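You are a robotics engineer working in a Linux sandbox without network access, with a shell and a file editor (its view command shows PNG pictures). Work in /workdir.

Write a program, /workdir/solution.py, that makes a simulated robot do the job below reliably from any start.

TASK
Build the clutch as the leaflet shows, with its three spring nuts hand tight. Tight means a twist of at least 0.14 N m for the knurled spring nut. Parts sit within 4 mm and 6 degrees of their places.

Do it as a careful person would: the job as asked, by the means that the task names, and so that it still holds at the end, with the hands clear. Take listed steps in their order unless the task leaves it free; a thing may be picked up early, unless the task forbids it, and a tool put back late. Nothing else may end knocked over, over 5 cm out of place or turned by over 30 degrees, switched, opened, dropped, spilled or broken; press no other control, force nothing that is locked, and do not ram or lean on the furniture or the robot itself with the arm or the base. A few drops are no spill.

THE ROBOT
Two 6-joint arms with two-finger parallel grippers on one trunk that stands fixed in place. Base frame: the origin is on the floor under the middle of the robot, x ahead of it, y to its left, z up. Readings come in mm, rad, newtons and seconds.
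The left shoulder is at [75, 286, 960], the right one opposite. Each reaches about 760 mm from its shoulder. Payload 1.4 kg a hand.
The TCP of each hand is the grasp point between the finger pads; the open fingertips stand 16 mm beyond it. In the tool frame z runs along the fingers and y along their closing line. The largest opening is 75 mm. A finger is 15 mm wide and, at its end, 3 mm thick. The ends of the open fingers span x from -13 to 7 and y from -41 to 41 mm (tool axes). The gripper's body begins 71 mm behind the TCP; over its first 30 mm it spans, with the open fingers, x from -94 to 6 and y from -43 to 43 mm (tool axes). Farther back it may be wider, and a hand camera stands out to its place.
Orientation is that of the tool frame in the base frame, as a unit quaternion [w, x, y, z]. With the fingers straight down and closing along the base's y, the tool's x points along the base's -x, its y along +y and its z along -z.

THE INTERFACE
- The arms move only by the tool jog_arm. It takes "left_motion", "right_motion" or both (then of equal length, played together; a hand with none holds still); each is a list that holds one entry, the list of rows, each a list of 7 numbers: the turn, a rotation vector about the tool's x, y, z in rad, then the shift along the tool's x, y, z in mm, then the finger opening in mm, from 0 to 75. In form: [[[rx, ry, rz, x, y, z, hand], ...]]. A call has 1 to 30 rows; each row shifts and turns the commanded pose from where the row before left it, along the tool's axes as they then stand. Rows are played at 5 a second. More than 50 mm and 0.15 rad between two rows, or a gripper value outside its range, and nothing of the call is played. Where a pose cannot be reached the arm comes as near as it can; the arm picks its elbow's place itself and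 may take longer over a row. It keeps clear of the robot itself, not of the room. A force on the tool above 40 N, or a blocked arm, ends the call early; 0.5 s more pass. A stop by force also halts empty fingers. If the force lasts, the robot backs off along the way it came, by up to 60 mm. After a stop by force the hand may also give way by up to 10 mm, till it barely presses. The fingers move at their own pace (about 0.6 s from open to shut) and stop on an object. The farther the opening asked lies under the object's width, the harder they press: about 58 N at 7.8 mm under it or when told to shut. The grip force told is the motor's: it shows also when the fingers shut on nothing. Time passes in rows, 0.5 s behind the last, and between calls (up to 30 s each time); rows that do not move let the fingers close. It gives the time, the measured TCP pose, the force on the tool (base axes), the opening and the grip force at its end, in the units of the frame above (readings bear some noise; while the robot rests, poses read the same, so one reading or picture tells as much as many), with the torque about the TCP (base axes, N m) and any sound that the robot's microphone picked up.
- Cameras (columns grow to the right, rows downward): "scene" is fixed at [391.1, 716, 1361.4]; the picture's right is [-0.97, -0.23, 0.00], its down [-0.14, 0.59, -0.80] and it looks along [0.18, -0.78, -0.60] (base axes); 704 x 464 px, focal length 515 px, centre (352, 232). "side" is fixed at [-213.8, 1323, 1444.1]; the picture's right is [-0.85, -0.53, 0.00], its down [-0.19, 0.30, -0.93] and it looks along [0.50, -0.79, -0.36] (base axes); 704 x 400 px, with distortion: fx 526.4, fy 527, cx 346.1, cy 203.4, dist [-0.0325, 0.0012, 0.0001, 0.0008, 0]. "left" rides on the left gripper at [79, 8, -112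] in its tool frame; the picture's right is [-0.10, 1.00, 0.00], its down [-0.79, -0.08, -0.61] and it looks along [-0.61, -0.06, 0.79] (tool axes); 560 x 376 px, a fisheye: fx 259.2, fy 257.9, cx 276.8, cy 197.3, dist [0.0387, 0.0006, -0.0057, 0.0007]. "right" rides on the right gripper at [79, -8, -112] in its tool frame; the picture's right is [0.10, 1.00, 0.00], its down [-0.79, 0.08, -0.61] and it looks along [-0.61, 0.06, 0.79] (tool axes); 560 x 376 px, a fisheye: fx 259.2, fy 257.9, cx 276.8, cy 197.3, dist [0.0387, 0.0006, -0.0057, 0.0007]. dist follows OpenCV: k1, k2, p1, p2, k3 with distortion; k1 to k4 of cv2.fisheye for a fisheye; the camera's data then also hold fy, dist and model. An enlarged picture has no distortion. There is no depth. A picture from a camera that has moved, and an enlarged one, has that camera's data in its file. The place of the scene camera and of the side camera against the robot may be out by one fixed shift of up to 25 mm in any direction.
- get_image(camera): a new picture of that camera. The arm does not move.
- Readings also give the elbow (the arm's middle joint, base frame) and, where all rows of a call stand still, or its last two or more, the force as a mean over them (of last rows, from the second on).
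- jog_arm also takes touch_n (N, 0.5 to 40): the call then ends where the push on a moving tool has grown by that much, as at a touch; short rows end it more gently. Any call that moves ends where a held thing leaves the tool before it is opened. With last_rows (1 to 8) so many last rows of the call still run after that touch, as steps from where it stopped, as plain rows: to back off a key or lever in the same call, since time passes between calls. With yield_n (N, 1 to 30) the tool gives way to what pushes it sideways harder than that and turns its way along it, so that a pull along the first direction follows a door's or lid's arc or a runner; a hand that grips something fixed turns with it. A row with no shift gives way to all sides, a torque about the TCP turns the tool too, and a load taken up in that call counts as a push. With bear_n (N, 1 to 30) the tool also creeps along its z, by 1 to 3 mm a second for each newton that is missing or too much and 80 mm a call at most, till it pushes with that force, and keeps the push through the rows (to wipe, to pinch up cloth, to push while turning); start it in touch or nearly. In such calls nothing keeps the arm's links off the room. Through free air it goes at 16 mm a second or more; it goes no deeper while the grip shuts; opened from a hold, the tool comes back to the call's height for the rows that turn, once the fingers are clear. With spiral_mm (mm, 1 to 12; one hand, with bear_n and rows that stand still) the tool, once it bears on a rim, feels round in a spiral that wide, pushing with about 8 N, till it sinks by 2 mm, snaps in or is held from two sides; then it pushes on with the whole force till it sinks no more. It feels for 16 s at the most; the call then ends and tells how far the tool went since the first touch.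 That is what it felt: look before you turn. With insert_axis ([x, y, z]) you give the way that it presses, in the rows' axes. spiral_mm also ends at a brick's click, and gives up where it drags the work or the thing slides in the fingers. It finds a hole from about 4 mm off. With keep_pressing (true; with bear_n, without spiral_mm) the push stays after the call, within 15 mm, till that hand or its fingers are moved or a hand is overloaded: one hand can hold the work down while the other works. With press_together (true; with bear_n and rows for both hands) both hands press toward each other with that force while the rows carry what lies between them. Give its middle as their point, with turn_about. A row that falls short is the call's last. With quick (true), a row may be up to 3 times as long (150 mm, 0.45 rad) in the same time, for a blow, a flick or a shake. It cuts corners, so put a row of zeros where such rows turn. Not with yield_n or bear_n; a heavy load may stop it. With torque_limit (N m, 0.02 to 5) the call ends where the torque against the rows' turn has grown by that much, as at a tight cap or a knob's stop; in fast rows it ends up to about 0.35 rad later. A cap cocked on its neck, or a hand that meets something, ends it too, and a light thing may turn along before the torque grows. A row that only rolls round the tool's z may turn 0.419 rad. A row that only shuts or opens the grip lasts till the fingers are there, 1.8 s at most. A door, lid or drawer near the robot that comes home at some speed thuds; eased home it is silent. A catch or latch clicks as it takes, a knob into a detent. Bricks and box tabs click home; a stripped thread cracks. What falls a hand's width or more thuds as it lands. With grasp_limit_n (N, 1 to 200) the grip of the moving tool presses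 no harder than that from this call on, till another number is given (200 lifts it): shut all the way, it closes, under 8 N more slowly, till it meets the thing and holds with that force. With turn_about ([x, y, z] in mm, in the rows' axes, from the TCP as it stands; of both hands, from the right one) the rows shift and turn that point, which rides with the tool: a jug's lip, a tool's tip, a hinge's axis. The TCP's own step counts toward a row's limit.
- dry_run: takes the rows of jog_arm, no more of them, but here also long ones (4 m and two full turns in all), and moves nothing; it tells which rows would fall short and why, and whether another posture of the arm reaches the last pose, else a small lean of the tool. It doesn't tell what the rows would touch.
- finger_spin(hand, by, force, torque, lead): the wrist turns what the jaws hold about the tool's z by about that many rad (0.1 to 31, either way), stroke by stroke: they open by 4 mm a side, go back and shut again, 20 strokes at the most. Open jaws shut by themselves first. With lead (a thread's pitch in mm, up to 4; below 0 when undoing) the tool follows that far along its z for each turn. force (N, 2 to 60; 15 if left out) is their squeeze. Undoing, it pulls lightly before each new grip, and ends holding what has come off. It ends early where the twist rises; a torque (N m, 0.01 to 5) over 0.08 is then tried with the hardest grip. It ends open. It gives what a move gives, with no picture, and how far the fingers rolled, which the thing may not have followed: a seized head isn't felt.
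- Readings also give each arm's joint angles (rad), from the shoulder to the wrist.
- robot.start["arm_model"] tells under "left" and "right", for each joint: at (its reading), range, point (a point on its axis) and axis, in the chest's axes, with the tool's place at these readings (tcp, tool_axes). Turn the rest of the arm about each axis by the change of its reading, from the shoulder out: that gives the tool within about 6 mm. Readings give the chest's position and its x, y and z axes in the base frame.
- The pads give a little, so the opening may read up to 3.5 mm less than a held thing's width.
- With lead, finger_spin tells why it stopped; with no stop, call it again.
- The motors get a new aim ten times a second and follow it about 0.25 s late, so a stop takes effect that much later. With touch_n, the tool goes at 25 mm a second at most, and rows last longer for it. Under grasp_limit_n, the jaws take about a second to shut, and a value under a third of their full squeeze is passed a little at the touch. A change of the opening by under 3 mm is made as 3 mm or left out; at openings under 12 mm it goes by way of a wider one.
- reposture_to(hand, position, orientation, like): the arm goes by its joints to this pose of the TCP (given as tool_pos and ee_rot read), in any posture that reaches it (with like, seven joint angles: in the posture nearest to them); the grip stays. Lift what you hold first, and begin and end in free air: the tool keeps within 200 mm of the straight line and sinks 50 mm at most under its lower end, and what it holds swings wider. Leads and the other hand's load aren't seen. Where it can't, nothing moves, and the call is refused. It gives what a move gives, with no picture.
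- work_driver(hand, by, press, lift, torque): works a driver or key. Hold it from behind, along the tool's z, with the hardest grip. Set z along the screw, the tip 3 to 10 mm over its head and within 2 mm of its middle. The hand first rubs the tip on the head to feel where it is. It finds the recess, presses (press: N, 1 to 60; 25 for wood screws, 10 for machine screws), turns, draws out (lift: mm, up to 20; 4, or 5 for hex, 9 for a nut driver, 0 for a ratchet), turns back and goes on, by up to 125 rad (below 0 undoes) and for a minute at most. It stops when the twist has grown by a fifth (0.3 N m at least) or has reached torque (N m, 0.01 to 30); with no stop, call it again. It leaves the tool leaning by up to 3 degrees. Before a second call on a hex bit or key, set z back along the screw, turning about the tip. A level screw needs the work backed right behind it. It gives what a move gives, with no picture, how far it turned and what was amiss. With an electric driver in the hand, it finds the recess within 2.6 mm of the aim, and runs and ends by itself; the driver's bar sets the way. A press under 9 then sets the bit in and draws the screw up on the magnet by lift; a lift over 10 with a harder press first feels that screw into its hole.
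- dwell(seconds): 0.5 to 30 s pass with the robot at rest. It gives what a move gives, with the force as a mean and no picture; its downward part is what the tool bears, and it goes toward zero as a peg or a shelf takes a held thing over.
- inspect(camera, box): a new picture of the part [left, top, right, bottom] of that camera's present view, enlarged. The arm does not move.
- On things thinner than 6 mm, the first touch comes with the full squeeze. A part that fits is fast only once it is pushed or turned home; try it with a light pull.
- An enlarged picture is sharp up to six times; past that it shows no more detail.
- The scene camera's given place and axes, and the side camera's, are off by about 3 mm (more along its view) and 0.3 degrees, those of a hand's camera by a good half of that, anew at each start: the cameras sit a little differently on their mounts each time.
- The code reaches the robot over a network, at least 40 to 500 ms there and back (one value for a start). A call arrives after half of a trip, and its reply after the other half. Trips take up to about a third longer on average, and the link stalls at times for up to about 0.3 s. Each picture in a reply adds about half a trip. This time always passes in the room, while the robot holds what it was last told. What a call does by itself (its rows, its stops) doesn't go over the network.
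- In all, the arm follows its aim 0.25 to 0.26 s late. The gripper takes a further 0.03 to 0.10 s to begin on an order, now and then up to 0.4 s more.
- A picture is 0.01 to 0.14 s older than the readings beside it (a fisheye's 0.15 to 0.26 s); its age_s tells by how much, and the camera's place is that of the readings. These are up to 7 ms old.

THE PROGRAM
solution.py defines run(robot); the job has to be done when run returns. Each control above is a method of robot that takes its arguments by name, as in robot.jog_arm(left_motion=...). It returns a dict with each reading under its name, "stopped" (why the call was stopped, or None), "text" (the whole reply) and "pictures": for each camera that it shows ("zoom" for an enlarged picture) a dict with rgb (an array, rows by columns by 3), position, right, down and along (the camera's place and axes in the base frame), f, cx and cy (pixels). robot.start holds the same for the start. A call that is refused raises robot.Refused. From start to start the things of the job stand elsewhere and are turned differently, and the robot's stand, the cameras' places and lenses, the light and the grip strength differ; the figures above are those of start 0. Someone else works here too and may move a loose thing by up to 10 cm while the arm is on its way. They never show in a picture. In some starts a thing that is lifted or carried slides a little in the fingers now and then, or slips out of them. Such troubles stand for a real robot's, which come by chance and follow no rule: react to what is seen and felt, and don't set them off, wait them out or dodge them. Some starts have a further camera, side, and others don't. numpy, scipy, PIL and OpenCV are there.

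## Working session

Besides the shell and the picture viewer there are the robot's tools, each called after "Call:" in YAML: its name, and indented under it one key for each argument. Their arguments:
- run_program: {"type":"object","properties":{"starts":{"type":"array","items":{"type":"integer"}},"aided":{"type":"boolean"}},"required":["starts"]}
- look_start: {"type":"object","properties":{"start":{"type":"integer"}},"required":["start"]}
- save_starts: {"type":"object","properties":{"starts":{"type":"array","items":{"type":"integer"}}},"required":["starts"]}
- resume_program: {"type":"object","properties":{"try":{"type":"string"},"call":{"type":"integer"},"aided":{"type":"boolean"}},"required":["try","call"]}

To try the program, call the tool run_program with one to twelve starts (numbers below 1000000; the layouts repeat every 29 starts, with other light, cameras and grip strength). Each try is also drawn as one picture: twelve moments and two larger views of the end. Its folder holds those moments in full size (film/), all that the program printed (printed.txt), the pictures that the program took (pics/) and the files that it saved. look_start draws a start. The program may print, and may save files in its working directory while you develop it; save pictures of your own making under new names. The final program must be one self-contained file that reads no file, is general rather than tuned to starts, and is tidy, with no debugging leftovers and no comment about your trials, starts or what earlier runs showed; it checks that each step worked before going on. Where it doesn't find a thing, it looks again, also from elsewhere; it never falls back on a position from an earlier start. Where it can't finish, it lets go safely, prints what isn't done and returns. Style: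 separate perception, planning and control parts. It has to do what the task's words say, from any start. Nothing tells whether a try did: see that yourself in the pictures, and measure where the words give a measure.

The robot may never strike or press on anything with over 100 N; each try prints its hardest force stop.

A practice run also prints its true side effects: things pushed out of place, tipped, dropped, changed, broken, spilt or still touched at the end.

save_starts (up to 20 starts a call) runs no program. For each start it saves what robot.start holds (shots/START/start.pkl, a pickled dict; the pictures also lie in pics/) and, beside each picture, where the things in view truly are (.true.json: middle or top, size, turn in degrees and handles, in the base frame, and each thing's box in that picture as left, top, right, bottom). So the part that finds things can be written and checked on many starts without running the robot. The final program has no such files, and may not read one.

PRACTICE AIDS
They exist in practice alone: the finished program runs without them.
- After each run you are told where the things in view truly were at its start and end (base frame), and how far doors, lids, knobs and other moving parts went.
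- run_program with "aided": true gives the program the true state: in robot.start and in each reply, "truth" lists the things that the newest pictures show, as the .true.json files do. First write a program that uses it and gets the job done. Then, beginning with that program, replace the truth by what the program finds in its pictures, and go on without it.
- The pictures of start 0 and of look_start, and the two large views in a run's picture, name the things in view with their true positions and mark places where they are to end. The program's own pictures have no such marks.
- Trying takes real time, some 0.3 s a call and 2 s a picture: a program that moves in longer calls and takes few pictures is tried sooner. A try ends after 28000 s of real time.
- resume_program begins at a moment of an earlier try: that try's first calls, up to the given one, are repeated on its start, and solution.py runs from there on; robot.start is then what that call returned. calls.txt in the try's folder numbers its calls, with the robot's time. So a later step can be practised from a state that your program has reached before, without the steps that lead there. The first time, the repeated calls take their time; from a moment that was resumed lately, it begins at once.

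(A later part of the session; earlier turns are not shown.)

```bash
cd /workdir && cat src/i_work.py src/j_job.py
```

```text
from h_look import *


# ======================================================================================
# CONTROL 3: picking, placing and turning
# ======================================================================================
SQUEEZE = {FRICTION: 25.0, STEEL: 25.0, PRESSURE: 50.0, LIFTER: 30.0, CUP: 30.0, SPRING: 25.0, NUT: 30.0}
RUNNING_SQUEEZE, TIGHTENING_SQUEEZE, TIGHT_TWIST = 14.0, 36.0, 0.2
# For each part: the height at which it first meets the clutch, and how well (mm, degrees) it is lined up there.
ENTRIES = {FRICTION: (WALL_TOP, 0.55, 0.6), STEEL: (WALL_TOP, 0.55, 0.8), LIFTER: (BOSS_TOP, 0.5, 1.5),
           PRESSURE: (HUB_TOP, 0.5, 0.6), CUP: (STUD_TOP, 0.5, 1.2), SPRING: (CUP_SEAT + CUP.height, 0.6, 1.2),
           NUT: (STUD_TOP, 0.4, 0.8)}


class Worker:
    def __init__(self, rig, world, scout, planner):
        self.rig, self.world, self.scout, self.planner = rig, world, scout, planner
        self.estimator = rig.estimator

    def approach(self, arm, thing, tool, opening, look):
        """Bring the open fingers down around the followed thing, looking at it on the way; tool is the planned pose."""
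        world, planned = self.world, thing.pose

        def goal(height=0.0):
            return shifted(thing.shape.untwisted(world.part, planned) @ inv(planned) @ tool, height * UP)
        tips = lowest(tool, hand(round(opening)).corners[:2].reshape(-1, 3))
        above = 7.0 + (thing.shape.bounds(planned)[:, 2].max() - tips if thing.shape is not PRESSURE else 11.0)
        arm.travel(goal(above + 40), opening)
        seen = look()
        arm.shift(arm.miss(goal(above + 2), PAD))
        arm.hang = arm.read[2, 3] - arm.command[2, 3]
        if not {True: True, False: False, None: seen}[look()]:
            raise Lost(f"the {thing.shape.name} is no longer where it was", thing.middle)
        arm.settle(goal(above), PAD, 1.0, 4.0, 1.0)
        arm.lower(goal(), PAD, 5.0)
        before = goal()
        if look() is False or norm(offset(goal(), before)[:3]) > 4:
            raise Trouble(f"the {thing.shape.name} moved as the fingers came down")
        if not arm.settle(goal(), PAD, 1.0, 1.0, 1.2) and norm(arm.miss(goal(), PAD)[:3]) > 2.5:
            raise Trouble(f"the fingers did not get around the {thing.shape.name}")

    def pick(self, move, thing):
        arm, world = move.arm, self.world
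        way = max(thing.shape.ways_up(thing.pose), key=lambda pose: pose[:3, 2] @ move.pick.part[:3, 2])
        if way is not thing.pose:
            self.estimator.reference["part"] = self.estimator.reference["part"] @ inv(thing.pose) @ way
            thing.pose = world.part
        self.approach(arm, thing, move.pick.tool, move.pick.opening, lambda: world.sight(self.scout.part_view(arm.name), thing))
        tell("before grip", world, thing)  # DEV
        if move.grip.grounded:
            arm.lower(shifted(arm.pose, -3.0 * UP), PAD, 2.0, most=5.0)
        arm.set_opening(0.0, grasp_limit_n=SQUEEZE[thing.shape])
        log("grip", arm.gap, "expected", move.grip.width, move.grip.grounded)  # DEV
        if not -4.0 < arm.gap - move.grip.width < 2.5:
            arm.set_opening(move.pick.opening)
            world.unfollow()
            raise Trouble(f"the grip on the {thing.shape.name} failed")
        self.estimator.hand_over(arm)
        self.estimator.loosen("part", world.slip([0.4, 1.2, 0.4], [2.0, 1.0, 2.0]))
        arm.load, arm.load_gap = thing.shape, arm.gap
        arm.shift(45 * UP, 6.0)
        if world.sight(self.scout.part_view(arm.name, 14.0), thing) is False:
            raise Trouble(f"the {thing.shape.name} does not sit well in the hand")
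        log("in hand", fmt(offset(thing.shape.untwisted(self.estimator.local("part"), inv(move.pick.tool) @ thing.pose), inv(move.pick.tool) @ thing.pose)))  # DEV

    def aim(self, hold, wanted):
        """The tool pose that gives the held part a wanted pose, and the part's foot in the tool's frame."""
        held = self.world.followed.shape.untwisted(self.estimator.local("part"), inv(hold.tool) @ hold.part)
        return wanted @ inv(held), held[:3, 3]

    def let_go(self, arm, opening):
        """Open the fingers and rise clear; the part stays on the map where it was."""
        self.estimator.hand_over(None)
        arm.load = None
        arm.set_opening(opening)
        arm.shift((30 + max(arm.pressing, 0)) * UP, 5.0)

    def withdraw(self):
        """Take empty hands straight up out of the work."""
        self.world.unfollow()
        for arm in self.rig.arms.values():
            if lowest(arm.pose, arm.outline) < TABLE_Z + STUD_TOP + 20:
                if arm.opening == 0 and arm.gap > 1:
                    arm.set_opening(arm.gap + 8.0)
                arm.shift((30 + max(arm.pressing, 0)) * UP, 5.0)

    def put_down(self, arm, thing, width, rest):
        """Set the held thing down at a resting pose on the bench."""
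        hold = self.planner.placing(arm, thing, width, rest=rest)
        if hold is None:
            raise Trouble(f"the {thing.shape.name} cannot be put down as it sits in the hand")
        arm.travel(self.aim(hold, shifted(hold.part, 20 * UP))[0])
        self.scout.sight_fixtures(arm, rest[:3, 3])
        self.world.sight(self.scout.part_view(arm.name), thing)
        arm.settle(*self.aim(hold, shifted(hold.part, 10 * UP)), 2.0, 4.0, 1.2)
        arm.lower(*self.aim(hold, shifted(hold.part, -0.7 * UP)), most=4.0)
        self.let_go(arm, hold.opening)
        self.world.unfollow()
        if tilt_of(rest) < 0.1:
            thing.pose = rest @ frame(R=rot_z(yaw_of(thing.pose)))
        tell("put down", self.world, thing)  # DEV

    def unload(self, arm, thing):
        """Get a part out of the hand after a mishap: upright if it can be, else gently on free ground as it is."""
        world, shape = self.world, thing.shape
        arm.shift(40 * UP, 5.0)
        self.estimator.loosen("part", world.slip(3.0, 10.0))
        if arm.gap > 6 and world.sight(self.scout.part_view(arm.name, 20.0), thing):
            for rest in self.planner.standing(thing):
                if self.planner.placing(arm, thing, arm.gap + 1.0, rest=rest):
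                    return self.put_down(arm, thing, arm.gap + 1.0, rest)
        hanging = shape in PLATES and arm.gap < 6
        if hanging:
            world.assume_hanging()
        spot, tool = self.planner.dumping(arm, thing, rad(25) * hanging)
        if tool is None:
            raise Trouble(f"there is no place to put the {shape.name} down")
        arm.travel(shifted(tool, 25 * UP))
        arm.lower(shifted(tool, -10 * hanging * UP), PAD, most=5.0)
        self.let_go(arm, min(arm.gap + 15.0, 75.0))
        raise Lost(f"the {shape.name} had to be laid down", spot)

    def line_up(self, arm, hold, wanted, cameras):
        """Hold the part at a pose in the basket's frame, as pictures taken at rest confirm."""
        _, across, turn_deg = ENTRIES[self.world.followed.shape]
        for _ in range(5):
            arm.settle(*self.aim(hold, self.world.basket @ wanted), across, 2.5, turn_deg)
            if not self.scout.watch(arm, cameras):
                raise Trouble("the part in the hand cannot be seen")
            miss = arm.miss(*self.aim(hold, self.world.basket @ wanted))
            log("  lined", fmt(miss))  # DEV
            if norm(miss[:2]) < across + 0.15 and norm(miss[3:]) < rad(1.3 * turn_deg):
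                return
            cameras = ()
        if norm(miss[:2]) > 2.5:
            raise Trouble("the part in the hand cannot be lined up")

    def insert(self, arm, thing, width, seat):
        """Lower the held part into its seat as far as the fingers allow, and tell the pose at which it was let go."""
        world, shape = self.world, thing.shape
        hold = self.planner.placing(arm, thing, width, seat=seat)
        if hold is None:
            raise Trouble(f"the {shape.name} cannot be seated as it sits in the hand")
        release, entry = inv(world.basket) @ hold.part, ENTRIES[shape][0]
        log("placing", fpose(release), "pitch %.0f" % deg(np.arccos(-hold.tool[2, 2])), "cost", hold.cost)  # DEV

        def at(height, aside=(0.0, 0.0)):
            return frame([*(release[:2, 3] + aside), height], release[:3, :3])
        high = self.aim(hold, world.basket @ at(STUD_TOP + 10))[0]
        self.scout.post_witness(arm, [shifted(high, 60 * UP), hold.tool])
        arm.travel(high)
        self.scout.watch(arm, (arm.other.name,))
        hover = max(entry + 5.0, release[2, 3])
        if hover < STUD_TOP:
            arm.settle(*self.aim(hold, world.basket @ at(STUD_TOP + 8)), 1.0, 4.0, 1.2)
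            arm.lower(*self.aim(hold, world.basket @ at(hover + 1.0)), 7.0)
        outward = apply(frame(R=world.basket[:3, :3].T), unit(hold.tool[:3, 1] @ skew(UP)))[:2]
        for aside in (0.0, 0.0, 1.0, -1.0, 2.0, -2.0):
            self.line_up(arm, hold, at(hover, aside * outward), (arm.other.name,))
            left = arm.lower(*self.aim(hold, world.basket @ at(release[2, 3] - (shape is NUT), aside * outward)), patience=6)
            tell("lowered", world, thing)  # DEV
            if release[2, 3] + left < max(entry - 1.5, release[2, 3] + 2.0) + (shape is NUT) and (shape is not CUP or left < 6):
                break
            log("BLOCKED", left)  # DEV
            arm.shift((hover - release[2, 3] - left + arm.pressing + 14) * UP, 5.0)
            self.estimator.loosen("part", world.slip(0.7, 2.0))
        else:
            raise Trouble(f"the {shape.name} does not go in")
        if shape is NUT:
            arm.play(self.turn_commands(arm, world.part[:3, 3], rad(-40), rad(5)))
        else:
            world.sight(self.scout.part_view(arm.name), thing)
        release = inv(world.basket) @ world.part
        log("release", fpose(release))  # DEV
        self.let_go(arm, hold.opening)
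        return release

    @staticmethod
    def turn_commands(arm, axis_point, angle, step):
        """Commands that turn the tool about the vertical through a point, and follow a thread of 1 mm."""
        start, lag = arm.pose, offset(arm.command, arm.read)
        count = int(np.ceil(abs(angle) / step))
        turns = angle * np.arange(1, count + 1) / count
        return [nudged(arm.reading_for(shifted(turned(start, a * UP, axis_point), a / (2 * np.pi) * UP)), lag) for a in turns]

    def reach_nut(self, nut):
        """Bring open fingers around a nut on its stud, at the start of a stroke; tell the arm, the grip and the stroke."""
        arm, grip, stroke = self.planner.strokes(nut)
        if arm is None:
            raise Trouble("a nut is out of reach")
        log("strokes", arm.name, "pitch %.0f" % deg(np.arccos(-grip[2, 2])), "stroke %.0f" % deg(stroke))  # DEV
        nut.pose = frame(nut.pose[:3, 3])
        tool = nut.pose @ grip
        self.scout.post_witness(arm, [shifted(tool, 60 * UP), tool, turned(tool, -stroke * UP, nut.pose[:3, 3])])
        self.world.loose.append(nut)
        self.estimator.track("part", nut.pose, spread([0.5, 0.5, 1.5], [0.5, 0.5, 0.1]))
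        self.world.followed = nut
        self.approach(arm, nut, tool, NUT_OPENING, lambda: bool(self.scout.watch(arm)) or None)
        return arm, grip, stroke

    def run_down(self, nut):
        """Turn a nut down its stud with a light grip, stroke by stroke, until it no longer sinks."""
        arm, grip, stroke = self.reach_nut(nut)
        foot, start = self.world.part[:3, 3], self.world.part[2, 3]
        turned_by = 0.0
        while turned_by < 2 * np.pi * (start - TABLE_Z - NUT_SEAT + 0.3):
            there = self.turn_commands(arm, foot, -stroke, 0.135)
            back = [shifted(pose, -stroke / (2 * np.pi) * UP * (i + 1) / len(there)) for i, pose in enumerate(there[-2::-1] + [arm.command])]
            commands = [arm.command] + there + there[-1:] * 2 + back + back[-1:]
            openings = [0.0] * (len(there) + 2) + [NUT_OPENING] * (len(back) + 2)
            if arm.play(commands, openings, grasp_limit_n=RUNNING_SQUEEZE):
                raise Trouble("a stroke on a nut was cut short")
            turned_by += stroke - rad(3)
            foot[2] = max(start - turned_by / (2 * np.pi), TABLE_Z + NUT_SEAT)
            log("  stroke", "%.0f" % deg(turned_by), fmt(arm.miss(frame(foot) @ grip, PAD)))  # DEV
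            arm.settle(frame(foot) @ grip, PAD, 1.5, 2.0, 2.5, tries=3)
        self.world.followed.pose = frame(foot)
        tell("run down", self.world, nut)  # DEV
        return arm, frame(foot) @ grip, stroke

    def feel_stroke(self, arm, tool, foot, stroke, opening):
        """Make one clockwise stroke in short moves and come back open; tell the twist felt after each move."""
        arm.settle(tool, PAD, 1.0, 1.5, 2.5, tries=4)
        start, there, twists = arm.command, self.turn_commands(arm, foot, -stroke, rad(3)), []
        arm.set_opening(opening, grasp_limit_n=TIGHTENING_SQUEEZE)
        for chunk in np.array_split(there, 5):
            if arm.play(list(chunk)):
                raise Trouble("a stroke on a nut was cut short")
            twists.append(arm.twist_about(foot))
            log("    felt", "%.1f" % deg(offset(arm.pose, tool)[5]), arm.gap, arm.torque, arm.force)  # DEV
        arm.set_opening(NUT_OPENING)
        arm.play(there[-2::-2] + [start] * 2)
        return np.array(twists)

    def tighten(self, arm, tool, foot, stroke):
        """Turn with a firm grip until the twist, beyond that of an idle stroke, is high in two strokes in a row."""
        stroke, high = min(stroke, rad(60)), 0
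        idle = self.feel_stroke(arm, tool, foot, stroke, NUT_OPENING)
        for _ in range(12):
            twists = self.feel_stroke(arm, tool, foot, stroke, 0.0) - idle
            log("  tighten", twists, "idle", idle)  # DEV
            tell("tightened", self.world, self.world.followed)  # DEV
            high = high + 1 if np.sort(twists)[-2:].mean() > TIGHT_TWIST else 0
            if high == 2:
                return True
        return False
from i_work import *


# ======================================================================================
# THE JOB
# ======================================================================================
class Hopeless(Exception):
    """The job cannot be finished."""


MISHAPS = (Trouble, ArithmeticError, LookupError, RuntimeError, ValueError, cv2.error)


class Job:
    def __init__(self, robot):
        self.rig = Rig(robot)
        self.world = World(self.rig.estimator)
        self.scout = Scout(self.rig, self.world)
        self.planner = Planner(self.rig.arms.values(), self.world)
        self.worker = Worker(self.rig, self.world, self.scout, self.planner)
        self.lost = None

    def choose(self, shape):
        """The loose part to move next: the handiest one of a shape, or what is in its way."""
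        world, lost, self.lost = self.world, self.lost, None
        if lost:
            self.scout.search(*lost)
        if all(thing.shape is not shape for thing in world.loose):
            self.scout.search([shape])

        def rank(thing):
            in_place = world.rest_height(thing) == RAIL_Z if shape in PLATES else world.rest_height(thing) is None
            return not world.on_clutch(thing), thing.failures // 2, in_place, thing.failures, -thing.middle[1]
        things = sorted((thing for thing in world.loose if thing.shape is shape), key=rank)
        if not things:
            raise Hopeless(f"no {shape.name} was found")
        free = [thing for thing in things if not world.lying_on(thing)]
        strays = [thing for thing in world.loose if world.on_clutch(thing) and thing.shape is not shape]
        return (strays or free or world.lying_on(things[0]))[0]

    @staticmethod
    def guesses(shape, seat, release):
        """Poses that a part may have after it was let go: in its seat, stuck at the entry, or jammed askew."""
        home = frame(seat[:3, 3], rot_z(yaw_of(release)))
        rise = max(min(ENTRIES[shape][0], release[2, 3]) - seat[2, 3], 3.0)
        poses = [home, shifted(home, rise * UP)]
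        if shape in PLATES:
            poses += [turned(shifted(home, rise / 2 * UP), rise / 115 * heading(a)) for a in np.arange(6) * np.pi / 3]
        if shape is SPRING:
            poses += [home @ frame(R=rot_z(a)) for a in rad([120, -120])]
        return poses

    def confirm(self, arm, thing, seat, release):
        """The pose in the basket of a part that has left the hand there; it must be in its seat."""
        world, shape = self.world, thing.shape
        world.forget(thing)
        pose = self.scout.find_seated(arm, shape, self.guesses(shape, seat, release))
        tell("seated", world, thing, world.basket @ seat)  # DEV
        if at_home(pose, seat):
            return pose
        if pose is None:
            raise Lost(f"the {shape.name} is not in its seat", world.basket[:3, 3])
        thing.pose = world.basket @ pose
        world.loose.append(thing)
        raise Trouble(f"the {shape.name} has not gone home")

    def screw_down(self, nut, pose):
        """Run a nut down its stud and tighten it, until it is both tight and seen to be down."""
        seat = frame([*pose[:2, 3], NUT_SEAT])
        for _ in range(6):
            nut.pose = self.world.basket @ frame([*seat[:2, 3], pose[2, 3]])
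            try:
                arm, tool, stroke = self.worker.run_down(nut)
                tight = self.worker.tighten(arm, tool, nut.pose[:3, 3], stroke)
            except MISHAPS as trouble:
                log("TROUBLE", trouble, "" if isinstance(trouble, Trouble) else "CRASH " + traceback.format_exc())  # DEV
                arm, tight = self.scout.nearest_arm(nut.middle), False
            self.worker.withdraw()
            self.world.forget(nut)
            pose = self.scout.find_seated(arm, NUT, [shifted(seat, h * UP) for h in (0, 3, 6)])
            log("TIGHT", tight)  # DEV
            if pose is None:
                raise Lost("a nut has come off its stud", nut.middle)
            if tight and abs(pose[2, 3] - NUT_SEAT) < 1.2:
                return seat
        raise Hopeless("a nut does not go down its stud")

    def move_part(self, thing, seat):
        """Move a part once: into its seat, to where it can be gripped better, or (without a seat) out of the way."""
        world, shape = self.world, thing.shape
        self.scout.study(thing)
        move, rest = self.planner.next_move(thing, seat)
        if move is None:
            raise Trouble(f"the {shape.name} cannot be gripped")
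        log("MOVE", shape.name, fpose(thing.pose), move.arm.name, "cost", move.cost, "pitch %.0f" % deg(np.arccos(-move.pick.tool[2, 2])), "rest", rest is not None and fpose(rest))  # DEV
        self.worker.pick(move, thing)
        if rest is not None:
            return self.worker.put_down(move.arm, thing, move.grip.width, rest)
        try:
            release = self.worker.insert(move.arm, thing, move.grip.width, seat)
        except Lost:
            release = inv(world.basket) @ world.part
            if norm((release - seat)[:2, 3]) > 12:
                raise
            self.worker.withdraw()
        pose = self.confirm(move.arm, thing, seat, release)
        if shape is NUT:
            seat = pose = self.screw_down(thing, frame([*seat[:2, 3], pose[2, 3]]))
        world.built.append((shape, frame([*pose[:2, 3], seat[2, 3]], rot_z(yaw_of(pose)))))

    def recover(self, thing, trouble):
        """Free the hands after a step went wrong, and note where to look for a part that was lost."""
        for _ in range(3):
            log("TROUBLE", trouble, "" if isinstance(trouble, Trouble) else "CRASH " + "".join(traceback.format_exception(trouble)))  # DEV
            if isinstance(trouble, Lost):
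                self.world.forget(thing)
                self.lost = [thing.shape], trouble.place
            try:
                for arm in self.rig.arms.values():
                    if arm.load:
                        self.worker.unload(arm, thing)
                return self.worker.withdraw()
            except MISHAPS as further:
                trouble = further
        raise Hopeless(str(trouble))

    def fit_next(self):
        """Fit the next part of the leaflet, in as many moves and tries as it takes."""
        count, failures = len(self.world.built), 0
        for _ in range(16):
            thing = None
            try:
                if failures % 3 == 2:
                    self.scout.check_basket()
                thing = self.choose(LEAFLET[count])
                self.move_part(thing, self.planner.seat(thing.shape) if thing.shape is LEAFLET[count] else None)
            except MISHAPS as trouble:
                failures += 1
                if thing:
                    thing.failures += 1
                self.recover(thing, trouble)
            if len(self.world.built) > count:
                return
        raise Hopeless(f"the {LEAFLET[count].name} could not be fitted")

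    def assemble(self):
        while len(self.world.built) < len(LEAFLET):
            checkpoint(self, len(self.world.built))  # DEV
            self.fit_next()

    def clear_hands(self):
        for arm in self.rig.arms.values():
            try:
                arm.park()
            except Trouble as trouble:
                print(trouble)


def run(robot):
    job = Job(robot)
    try:
        job.scout.survey()
        log("SURVEYED", "missing", [s.name for s in job.world.missing(KINDS)])  # DEV
        job.assemble()
    except (Hopeless, *MISHAPS) as trouble:
        log("GAVE UP", trouble, "" if isinstance(trouble, (Trouble, Hopeless)) else "CRASH " + traceback.format_exc())  # DEV
        left = collections.Counter(shape.name for shape in LEAFLET[len(job.world.built):])
        print(f"Not done, as {trouble}. Not fitted:", ", ".join(f"{count} x {name}" for name, count in left.items()))
    job.clear_hands()
```

```bash
cd /workdir && cat src/c_vision.py; cat tmp/nf.py; cat dev.py | head -150
```

```text
from b_shapes import *


# ======================================================================================
# PERCEPTION 1: cameras, and fitting a model's edges to a picture
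# ======================================================================================
def sample(image, pixels):
    """Bilinear values of an image at an array of pixel coordinates."""
    grid = (pixels.reshape(pixels.shape[0], -1, 2) - 0.5).astype(np.float32)
    values = cv2.remap(image, grid, None, cv2.INTER_LINEAR, borderMode=cv2.BORDER_REPLICATE)
    return values.reshape(pixels.shape[:-1] + image.shape[2:])


class View:
    """A picture with its lens, the pose that was read for it and the pose that it is believed to have."""

    def __init__(self, camera, picture):
        self.camera = camera
        self.rgb = picture["rgb"]
        self.size = np.array(self.rgb.shape[1::-1])
        axes = np.array([picture["right"], picture["down"], picture["along"]]).T
        self.read_pose = frame(picture["position"], Rotation.from_matrix(axes).as_matrix())
        self.pose = self.read_pose
        self.focal = np.array([picture["f"], picture.get("fy", picture["f"])])
        self.centre = np.array([picture["cx"], picture["cy"]])
        self.model, self.dist = picture.get("model"), picture.get("dist")
        self.blockers = []
        self.cache = {}

    @property
    def eye(self):
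        return self.pose[:3, 3]

    def project(self, points, pose=None):
        q = apply(inv(self.pose if pose is None else pose), points)
        if self.model == "fisheye":
            r = np.maximum(np.hypot(q[..., 0], q[..., 1]), 1e-9)
            t = np.arctan2(r, q[..., 2])
            xy = q[..., :2] * (t * np.polyval(np.r_[self.dist[3::-1], 1], t * t) / r)[..., None]
        else:
            xy = q[..., :2] / np.maximum(q[..., 2:], 1e-3)
            if self.model:
                r2 = np.minimum((xy * xy).sum(-1, keepdims=True), 4.0)
                xy = xy * (1 + r2 * (self.dist[0] + r2 * self.dist[1]))
        return xy * self.focal + self.centre

    def ground(self, pixel, height):
        """The point at a height (or at each of some heights) that shows at a pixel of an enlarged picture."""
        ray = self.pose[:3, :3] @ np.r_[(pixel - self.centre) / self.focal, 1.0]
        return self.eye + np.multiply.outer((height - self.eye[2]) / min(ray[2], -0.05), ray)

    def covers(self, pixels, border=3):
        return ((pixels > border) & (pixels < self.size - border)).all(-1)

    def scale_at(self, point):
        """Pixels per mm at a point."""
        return self.focal[0] / max(float((point - self.eye) @ self.pose[:3, 2]), 20.0)

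    def gradients(self, blur):
        if blur not in self.cache:
            image = np.log(cv2.GaussianBlur(self.rgb.astype(np.float32), (0, 0), blur) + 25)
            self.cache[blur] = [cv2.Sobel(image, cv2.CV_32F, *order, scale=blur / 8) for order in ((1, 0), (0, 1))]
        return self.cache[blur]

    def orientations(self, spread):
        """Edge directions as doubled-angle vectors, evened out for contrast and then spread."""
        key = ("orientations", spread)
        if key not in self.cache:
            gx, gy = self.gradients(1.5)
            xx, yy, xy = (gx * gx).sum(2), (gy * gy).sum(2), (gx * gy).sum(2)
            level = cv2.GaussianBlur(np.sqrt(xx + yy), (0, 0), 4.5) + 0.015
            field = np.dstack([xx - yy, 2 * xy]) / (xx + yy + level ** 2)[..., None]
            self.cache[key] = cv2.GaussianBlur(field, (0, 0), spread)
        return self.cache[key]

    def unexplained(self, solids, spread):
        """The edge directions without the edges of some solids."""
        field = self.orientations(0.5).copy()
        for shape, pose in solids:
            points, tangents = self.outline(shape, pose)
            strokes = self.project(apply(pose, points[:, None] + tangents[:, None] * [[-2.8], [2.8]]))
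            cv2.polylines(field, list(strokes.astype(np.int32)), False, (0, 0), int(1.5 * self.scale_at(pose[:3, 3])) + 4)
        return cv2.GaussianBlur(field, (0, 0), spread)

    def hidden(self, points, blockers=()):
        out = np.zeros(len(points), bool)
        for shape, pose in (*self.blockers, *blockers):
            back = inv(pose)
            out[~out] = shape.hides(apply(back, points[~out]), apply(back, self.eye))
        return out

    def shows(self, points, share=1.0):
        """Whether that share of some points is in the picture and not behind a hand."""
        return np.mean(self.covers(self.project(points)) & ~self.hidden(points)) >= share

    def outline(self, shape, pose, blockers=(), coarse_only=False):
        """The visible edge points of a shape with their tangents, in the shape's frame."""
        points, tangents, coarse = shape.edges(apply(inv(pose), self.eye))
        world = apply(pose, points)
        across = np.linalg.norm(np.cross(tangents @ pose[:3, :3].T, unit(world - self.eye)), axis=1)
        seen = self.covers(self.project(world)) & (across > 0.25) & (coarse | (not coarse_only))
        seen[seen] = ~self.hidden(world[seen], [(shape, pose), *blockers])
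        return points[seen], tangents[seen]

    def trace(self, points, tangents, pose):
        """Pixels and image normals of edge points."""
        pixels = self.project(apply(pose, points))
        along = unit(self.project(apply(pose, points + 0.1 * tangents)) - pixels)
        return pixels, np.c_[-along[:, 1], along[:, 0]]

    def edge_candidates(self, pixels, normals, reach, blur):
        """For each point the offsets and strengths of the four best edges along its normal."""
        step = max(1.0, 0.7 * blur)
        offsets = np.arange(-int(reach / step) - 1, int(reach / step) + 2) * step
        gx, gy = (sample(g, pixels[:, None] + normals[:, None] * offsets[:, None]) for g in self.gradients(blur))
        across = ((gx * normals[:, :1, None] + gy * normals[:, 1:, None]) ** 2).sum(2)
        agreement = across / ((gx * gx + gy * gy).sum(2) + 1e-9)
        e = np.sqrt(across)
        before, here, after = e[:, :-2], e[:, 1:-1], e[:, 2:]
        strength = ((here > before) & (here >= after)) * here ** 2 / (here ** 2 + 0.025 ** 2) * agreement[:, 1:-1] ** 4
        refined = offsets[1:-1] + step * np.clip(0.5 * (before - after) / np.minimum(before - 2 * here + after, -1e-9),
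                                                 -0.5, 0.5)
        best = np.argsort(-strength, 1)[:, :4]
        return np.take_along_axis(refined, best, 1), np.take_along_axis(strength, best, 1)


class Fit:
    """A fitted pose, the share of its edges that were found, their count and the information that they give."""

    def __init__(self, pose, quality=0.0, count=0, information=np.zeros((6, 6)), surprise=0.0, pull=np.zeros(6)):
        self.pose, self.quality, self.count = pose, quality, count
        self.information, self.surprise, self.pull = information, surprise, pull

    @property
    def score(self):
        return self.quality - 0.002 * self.surprise


def spread(shift, turn_deg, R=np.eye(3)):
    """A pose covariance from standard deviations along and about the axes R."""
    sigma = np.r_[np.broadcast_to(shift, 3), rad(np.broadcast_to(turn_deg, 3))]
    axes = np.kron(np.eye(2), R)
    return axes @ np.diag(sigma ** 2) @ axes.T


def lever(arm):
    """Maps a small motion about one point to the same motion about that point plus arm."""
    L = np.eye(6)
    L[:3, 3:] = -skew(arm)
    return L


def slide(view, shape, pose, reach_mm, blockers=()):
    """The pose shifted across the line of sight to where the shape's main edges match best, and how well."""
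    points, tangents = view.outline(shape, pose, blockers, coarse_only=True)
    if len(points) < 12:
        return pose, 0.0
    pixels, n = view.trace(points, tangents, pose)
    scale = view.scale_at(apply(pose, points.mean(0)))
    reach = int(min(reach_mm * scale, 260)) + 1
    cells = pixels.astype(int)
    low, high = cells.min(0), cells.max(0) + 1
    pattern = np.zeros((high[1] - low[1], high[0] - low[0], 2), np.float32)
    np.add.at(pattern, tuple((cells - low).T[::-1]), np.c_[n[:, 0] ** 2 - n[:, 1] ** 2, 2 * n[:, 0] * n[:, 1]])
    field = cv2.copyMakeBorder(view.orientations(3.0), *[reach] * 4, cv2.BORDER_CONSTANT)
    match = cv2.matchTemplate(field[low[1]:high[1] + 2 * reach, low[0]:high[0] + 2 * reach], pattern, cv2.TM_CCORR)
    move = np.array(cv2.minMaxLoc(match)[3]) - reach
    return shifted(pose, view.pose[:3, :2] @ move / scale), float(match.max()) / len(points)


WIDE = ((20, 2.5, 8.0), (10, 1.5, 4.0), (6, 1.2, 2.2), (4, 1.2, 1.3))
NARROW = WIDE[1:]


def refine(views, shape, pose, prior, covariance, blockers=(), stages=NARROW):
    """Robust least squares on the distances from the shape's edges to the edges in one or more views."""
    stiffness = np.linalg.inv(covariance)
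    for stage, (reach, blur, sigma) in enumerate(stages):
        if stage in (0, len(stages) - 1):
            outlines = [view.outline(shape, pose, blockers) for view in views]
        rows, offsets, strengths = [], [], []
        for view, (points, tangents) in zip(views, outlines):
            if len(points):
                pixels, normals = view.trace(points, tangents, pose)
                world = apply(pose, points)
                slope = np.stack([((view.project(world + 0.01 * e) - pixels) * normals).sum(1) for e in np.eye(3)], 1)
                rows.append(100 * np.c_[slope, np.cross(world - pose[:3, 3], slope)])
                found = view.edge_candidates(pixels, normals, reach, blur)
                offsets.append(found[0])
                strengths.append(found[1])
        if sum(map(len, rows)) < 15:
            return Fit(pose)
        J, offsets, strengths = np.vstack(rows), np.vstack(offsets), np.vstack(strengths)
        step, to_prior = np.zeros(6), offset(prior, pose)
        for _ in range(10):
            miss = offsets - (J @ step)[:, None]
            pull = strengths * np.exp(-0.5 * (miss / sigma) ** 2)
            total = pull.sum(1)
            weight = total / (total + 0.15)
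            information = (J.T * weight) @ J / (3 * sigma ** 2)
            gradient = J.T @ ((pull * miss).sum(1) / (total + 0.15)) / (3 * sigma ** 2)
            step += np.linalg.solve(information + stiffness, gradient + stiffness @ (to_prior - step))
        pose = nudged(pose, step)
    away = offset(pose, prior)
    return Fit(pose, float(weight.mean()), len(weight), information, float(away @ stiffness @ away), stiffness @ away)


def locate(view, shape, prior, covariance, blockers=(), guesses=None, good=1.0):
    """The best fit of a shape in a view, tried from its expected pose or from several guesses."""
    reach = 3 * np.sqrt(np.linalg.eigvalsh(covariance[:3, :3])[-1])
    best = Fit(prior)
    for guess in guesses or [prior]:
        starts = [guess]
        slid = slide(view, shape, guess, reach, blockers)[0]
        if norm(slid[:3, 3] - guess[:3, 3]) * view.scale_at(guess[:3, 3]) > 3:
            starts.insert(0, slid)
        for start, stages in itertools.product(starts, (NARROW, WIDE)):
            fit = refine([view], shape, start, prior, covariance, blockers, stages)
            if fit.score > best.score:
                best = fit
            if best.score > good:
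                break
        if best.score > good:
            break
    return polish(view, shape, best, prior, covariance, blockers)


def polish(view, shape, fit, prior, covariance, blockers):
    """The best of a fit and its lookalikes."""
    if not fit.count:
        return fit
    end_on = shape is SPRING and SPRING.end_on(apply(inv(fit.pose), view.eye))
    starts = [fit.pose] + ([] if end_on else shape.lookalikes(fit.pose))
    return max((refine([view], shape, start, prior, covariance, blockers, NARROW[1:]) for start in starts),
               key=lambda other: other.score)


def matches(view, field, shape, poses, yaws):
    """For many poses of a shape: how well its main edges agree with a field of edge directions at the best of some
    turns about its axis, and the poses so turned."""
    scores, spins = np.zeros((len(yaws), len(poses))), np.array([frame(R=rot_z(yaw)) for yaw in yaws])
    for row, spin in zip(scores, spins):
        eye = apply(inv(frame(poses[:, :3, 3].mean(0)) @ spin), view.eye)
        points, tangents, coarse = shape.edges(eye)
        chosen = np.flatnonzero(coarse & ~shape.hides(points, eye))
        chosen = chosen[np.linspace(0, len(chosen) - 1, 110).astype(int)]
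        for first in range(0, len(poses), 500):
            batch = (poses[first:first + 500] @ spin).transpose(0, 2, 1)
            world = points[chosen] @ batch[:, :3, :3] + batch[:, 3:, :3]
            pixels = view.project(world)
            u, v = np.moveaxis(unit(view.project(world + tangents[chosen] @ batch[:, :3, :3]) - pixels), -1, 0)
            found = sample(field, pixels)
            agreement = found[..., 0] * (v * v - u * u) - found[..., 1] * 2 * u * v
            row[first:first + 500] = (agreement * view.covers(pixels)).mean(1)
    return scores.max(0), poses @ spins[scores.argmax(0)]


def grid(centre, half, step):
    return centre + np.stack(np.meshgrid(*(np.arange(-h, h + 1, step) for h in half), [0.0]), -1).reshape(-1, 3)


def scan(view, shape, centre, half, yaws, count=3):
    """The level poses around a centre at which a shape's main edges match best, the best first."""
    scale = view.scale_at(centre)
    step = max(3.0, 2.5 / scale)
    spots, best = grid(centre, half, step), []
    scores, poses = matches(view, view.orientations(round(0.7 * step * scale)), shape, frames(spots, np.eye(3)), yaws)
    for _ in range(count):
        best.append(poses[scores.argmax()])
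        scores[np.linalg.norm(spots - best[-1][:3, 3], axis=1) < 50.0] = -1
    return best


def ribs_offset(view, pose):
    """How far the middle of a nut's ribs lies above the nut's own middle; the plain collar is at its underside."""
    eye = apply(inv(pose), view.eye)
    if np.hypot(*eye[:2]) < 0.6 * norm(eye):
        return 0.0
    around = np.arctan2(eye[1], eye[0]) + rad(np.arange(-52.5, 52.5, 1.5))
    heights = np.linspace(-1.0, NUT.height + 1.0, 61)
    points = apply(pose, np.array([[polar(9.2, a, z) for a in around] for z in heights]))
    usable = ~view.hidden(points[::10].reshape(-1, 3)).reshape(-1, len(around)).any(0)
    if usable.sum() < 25:
        return 0.0
    shade = np.log(sample(view.rgb[..., 1].astype(np.float32), view.project(points[:, usable])) + 10)
    waves = (shade - cv2.blur(shade, (11, 1))) @ (np.exp(24j * around[usable]) * np.hanning(usable.sum()))
    typical = waves[15:46].mean()
    ribbed = np.clip(2 * (waves / typical).real - 0.5, 0, 1)
    return float(ribbed @ heights / ribbed.sum() - NUT.height / 2)
import sys,glob;sys.path.insert(0,'/workdir/tmp')
from fake import *
def both(p):
    v,e=load(p)
    if e.get('shape')!=NUT.name or 'pose' not in e:return
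    S=[(SH[n],T) for n,T in e['solids']];o=[]
    for T in(e['pose'],NUT.flipped(e['pose'])):
        f=locate(v,NUT,T,spread(1.5,3),S);o.append((f.quality,ribs_offset(v,f.pose)))
    return e,o
if __name__=='__main__':
  for p in sys.argv[1:]:
    r=both(p)
    if r:print(p.split('/')[-1],np.round(r[1],2).ravel())
"""development helpers (not part of the solution)"""
import sys,pickle,json,time,os,traceback
sys.path.insert(0,'/workdir/src')
from d_arm import *
cv2.setNumThreads(1)
np.set_printoptions(precision=2,suppress=True,linewidth=200)
_log=None;CLOCK=[0.0];CALLS=[0]
def log(*a):
    global _log
    if os.getcwd()=='/workdir':
        if os.environ.get('V'):print(*[('%.2f'%x if isinstance(x,float) else x) for x in a])
        return
    if _log is None: _log=open('log.txt','w')
    print('%4d c%d'%(CLOCK[0],CALLS[0]),*[('%.2f'%x if isinstance(x,float) else x) for x in a],file=_log,flush=True)
def fmt(e): return '%s %s'%(np.round(e[:3],1),np.round(deg(e[3:]),1))
def fpose(T): return '%s tilt %.1f yaw %.1f'%(np.round(T[:3,3],1),deg(tilt_of(T)),deg(yaw_of(T)))
def draw(v,items,scale=1,blockers=(),gamma=.7):
    im=cv2.resize((255*(v.rgb[...,::-1]/255)**gamma).astype(np.uint8),None,fx=scale,fy=scale,interpolation=cv2.INTER_CUBIC)
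    for k,(S,T) in enumerate(items):
        P,Tn=v.outline(S,T,list(blockers)+[x for j,x in enumerate(items) if j!=k])
        if not len(P):continue
        u,n=v.trace(P,Tn,T)
        for a,m in zip(u*scale-.5,n):
            t=np.array([m[1],-m[0]])*1.5;cv2.line(im,tuple(((a-t)*16).astype(int)),tuple(((a+t)*16).astype(int)),[(0,255,0),(255,0,255),(0,255,255),(255,255,0)][k%4],1,cv2.LINE_AA,4)
    return im
_n=[0]
def snap(name,v,items=(),**k):
    if os.getcwd()=='/workdir':return 0
    _n[0]+=1;os.makedirs('dbg',exist_ok=True);cv2.imwrite(f'dbg/{_n[0]:03d}_{name.replace(" ","_")}.jpg',draw(v,items,**k));return '#%d'%_n[0]
SH={s.name:s for s in(BASKET,FRICTION,STEEL,PRESSURE,LIFTER,CUP,SPRING,NUT,PLATE_TRAY,PARTS_TRAY)}
def keep(name,v,**extra):
    os.makedirs('views',exist_ok=True);c=v.cache;v.cache={};b=v.blockers;v.blockers=[(s.gap,T) for s,T in b]
    rgb=v.rgb;v.rgb=cv2.imencode('.png',rgb)[1];pickle.dump((v,extra),open(f'views/{name}.pkl','wb'));v.cache=c;v.blockers=b;v.rgb=rgb
def load(path):
    v,e=pickle.load(open(path,'rb'));v.blockers=[(hand(round(g)),T) for g,T in v.blockers]
    if v.rgb.ndim<3:v.rgb=cv2.imdecode(v.rgb,1)
    return v,e
def truth_pose(t): return frame([*t['centre'][:2],t['foot_top_z'][0]],rot_z(rad(t['yaw'])))
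_KNOWN={'clock','chest position','chest axes'}|{h+'_'+k for h in('left','right') for k in('tool_pos','ee_rot','wrist_force','wrist_torque','finger_gap','grasp_force','joint angles','elbow','mean force')}
def replied(tool,r):
    CALLS[0]+=1;CLOCK[0]=r.get('clock',CLOCK[0])
    if tool in('inspect','get_image'):return
    odd=[l for l in r['text'].split('\n') if l.split(':')[0] not in _KNOWN and 'joints allow' not in l and not l.startswith('truth')]
    if odd: log('!!',tool,' | '.join(odd)[:400])
ROBOT=[None];TRUTH=[None];TB=[None]
def tell(what,world,thing,pose=None):
    """compare the believed pose of a thing with the truth (aided runs only), in the basket's frame"""
    r=ROBOT[0]
    if r is None or not r.start.get('truth'):return
    if TB[0] is None:TB[0]=truth_pose([t for t in r.start['truth'] if t['name']==BASKET.name][0])
    pose=pose if pose is not None else world.part if thing is world.followed else thing.pose
    mid=thing.shape.middle(pose)-world.basket[:3,3]+TB[0][:3,3]
    ts=[t for t in TRUTH[0] or [] if t['name']==thing.shape.name]
    if what!='before grip':CALLS[0]+=1;ts=[t for t in r.get_image(camera='scene')['truth'] if t['name']==thing.shape.name]
    t=min(ts,key=lambda t:norm(t['centre']-mid),default=None)
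    log('  TRUTH',what,t and (np.round(t['centre']-mid,1),'tilt',t['tilt'],'believed %.0f'%deg(tilt_of(pose)),'z',t['foot_top_z'],'yaw',t['yaw']))
_rep=replied;LAST=[None]
def replied(tool,r):
    if r.get('truth'):TRUTH[0]=r['truth']
    if tool=='jog_arm':LAST[0]=r
    _rep(tool,r)

class _P(pickle.Pickler):
    def persistent_id(s,o):
        if o is ROBOT[0]:return('robot',)
        if isinstance(o,Shape) and o.name in SH:return('shape',o.name)
        if isinstance(o,Hand):return('hand',o.gap)
class _U(pickle.Unpickler):
    def persistent_load(s,p): return ROBOT[0] if p[0]=='robot' else SH[p[1]] if p[0]=='shape' else hand(p[1])
def checkpoint(job,name):
    if os.getcwd()=='/workdir':return
    os.makedirs('cp',exist_ok=True)
    for v in [a.lens for a in job.rig.arms.values()]+list(job.rig.fixed.values()):v.cache={}
    _P(open(f'cp/{name}.pkl','wb')).dump((job,CALLS[0],CLOCK[0],TB[0]));log('CHECKPOINT',name)
def restore(path):
    job,CALLS[0],CLOCK[0],TB[0]=_U(open(path,'rb')).load();return job
```

```bash
cd /workdir && sed -n 1,60p src/b_shapes.py | grep -n "" | head -5; grep -n "^class \|^def \|^[A-Z_, ]* = " src/b_shapes.py; sed -n '/^class Nut/,/^class /p' src/b_shapes.py; cat solution.py
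```

```text
1:from a_geom import *
2:
3:
4:# ======================================================================================
5:# PART MODELS: edges to look for and solids that hide them; z is up from the underside
7:TABLE_Z = 740.0
8:TRAY_Z, RAIL_Z = TABLE_Z + 9.0, TABLE_Z + 18.0
9:FLOOR, HUB_TOP, WALL_TOP, BOSS_TOP, STUD_TOP = 42.0, 63.7, 65.7, 55.2, 91.5
10:CUP_SEAT, NUT_START, NUT_SEAT = 48.5, 88.2, 82.0
11:STUD_CIRCLE = 24.0
12:STUD_ANGLES = rad(np.array([90.0, 210.0, 330.0]))
15:def polar(r, a, z=0.0):
19:STUDS = np.array([polar(STUD_CIRCLE, a) for a in STUD_ANGLES])
22:class Shape:
186:def on_sector(count, half_width, wanted):
194:def basket_shape():
228:def friction_shape():
234:        R = rot_z(i * np.pi / 4)
250:def steel_shape():
259:PLATE_TOP, KNOB_TOP, KNOB_RADIUS = 13.85, 24.8, 7.62
262:def pressure_shape():
283:def turned_shape(name, profile, solids):
300:def lifter_shape():
307:def cup_shape():
314:def nut_shape():
324:class Spring(Shape):
327:    PITCH = 4.44
375:class Tray(Shape):
378:    HALF = 145.0
399:PLATE_TRAY = Tray("plate tray", np.pi, list(itertools.product((-75, 75), (-75, 75))), [])
400:PARTS_TRAY = Tray("parts tray", 2 * np.pi, [(75, 75), (75, -75)],
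402:BASKET, FRICTION, STEEL, PRESSURE = basket_shape(), friction_shape(), steel_shape(), pressure_shape()
403:LIFTER, CUP, SPRING, NUT = lifter_shape(), cup_shape(), Spring(), nut_shape()
404:LEAFLET = [FRICTION, STEEL, FRICTION, STEEL, FRICTION, LIFTER, PRESSURE, *[CUP] * 3, *[SPRING] * 3, *[NUT] * 3]
405:KINDS = list(dict.fromkeys(LEAFLET))
406:PLATES = (FRICTION, PRESSURE, STEEL)
408:FINGER_END, FINGER_BACK, FINGER_FRONT = 15.5, 7.3, -3.2
409:PAD = np.array([2.0, 0.0, 11.0])
412:class Hand:
416:    TIP = ((FINGER_END, FINGER_FRONT, FINGER_BACK, 0.0, 2.9), (-10.8, -26.0, 7.5, 0.0, 7.6))
417:    ROOT = ((-10.8, -26.0, 7.5, 0.3, 7.6), (-62.0, -85.0, 8.0, 2.5, 28.0))
418:    BODY = (((-60.0, -99.0, 10.0, -44.0, 44.0), (-95.0, -95.0, 10.0, -44.0, 44.0)),
420:    CAMERA = (((-104.0, 66.0, 89.0, -28.0, 28.0), (-124.0, 66.0, 102.5, -28.0, 28.0)),
422:    BERTHS = np.array([0.0, 0.0, 1.0, 1.0, 4.0, 4.0, 4.0, 4.0])
461:def hand(gap):
465:class Fingers(Shape):
468:    CORNERS = np.array([(6.94, 2.78, 16.51), (7.04, 7.6, -10.79), (7.49, 17.3, -35.0), (7.25, 0.04, 15.15),
470:    EDGES = ((0, 1, 14), (1, 2, 20), (3, 0, 3), (3, 4, 6), (4, 5, 10), (5, 6, 12))
import sys; sys.path.insert(0,'/workdir'); sys.path.insert(0,'/workdir/src')
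import j_job,dev,time,traceback,os
from j_job import *
DROPS={906:[(FRICTION,.25),(STEEL,.55),(FRICTION,.7),(PRESSURE,.5)],907:[(FRICTION,.5),(STEEL,.8),(LIFTER,.5),(CUP,.6),(SPRING,.5),(NUT,.5)]}
def harness(todo):
    play=Arm.play
    def wrapped(self,commands,openings=None,**k):
        if todo and self.load is todo[0][0] and sys._getframe(1).f_code.co_name=='travel' and len(commands)>8 and self.rig.world.followed and norm((self.rig.world.part-self.rig.world.basket)[:2,3])>100:
            i=int(todo.pop(0)[1]*(len(commands)-4));openings=[0.]*i+[self.gap+12]*3+[0.]*(len(commands)-i-3);dev.log('TROUBLE (harness drop)')
            commands=commands+commands[-1:]*3;openings+=[0.]*3
        return play(self,commands,openings,**k)
    Arm.play=wrapped;init=Job.__init__
    def init2(s,r):init(s,r);s.rig.world=s.world
    Job.__init__=init2
def run(robot):
    dev.ROBOT[0]=robot;dev.TRUTH[0]=robot.start.get('truth');n=int(os.getcwd().split('start')[-1])
    if n in DROPS:harness(DROPS[n])
    try:
        if 'arm_model' in robot.start: j_job.run(robot)
        else:
            job=dev.restore(open('/workdir/tmp/resume.txt').read().strip())
            dev.log('RESUMED',dev.CLOCK[0],robot.start['clock'])
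            job.assemble()
    except Exception: dev.log('CRASH',traceback.format_exc())
    dev.log('END cpu',time.process_time(),'rss',__import__('resource').getrusage(0).ru_maxrss>>10)
```

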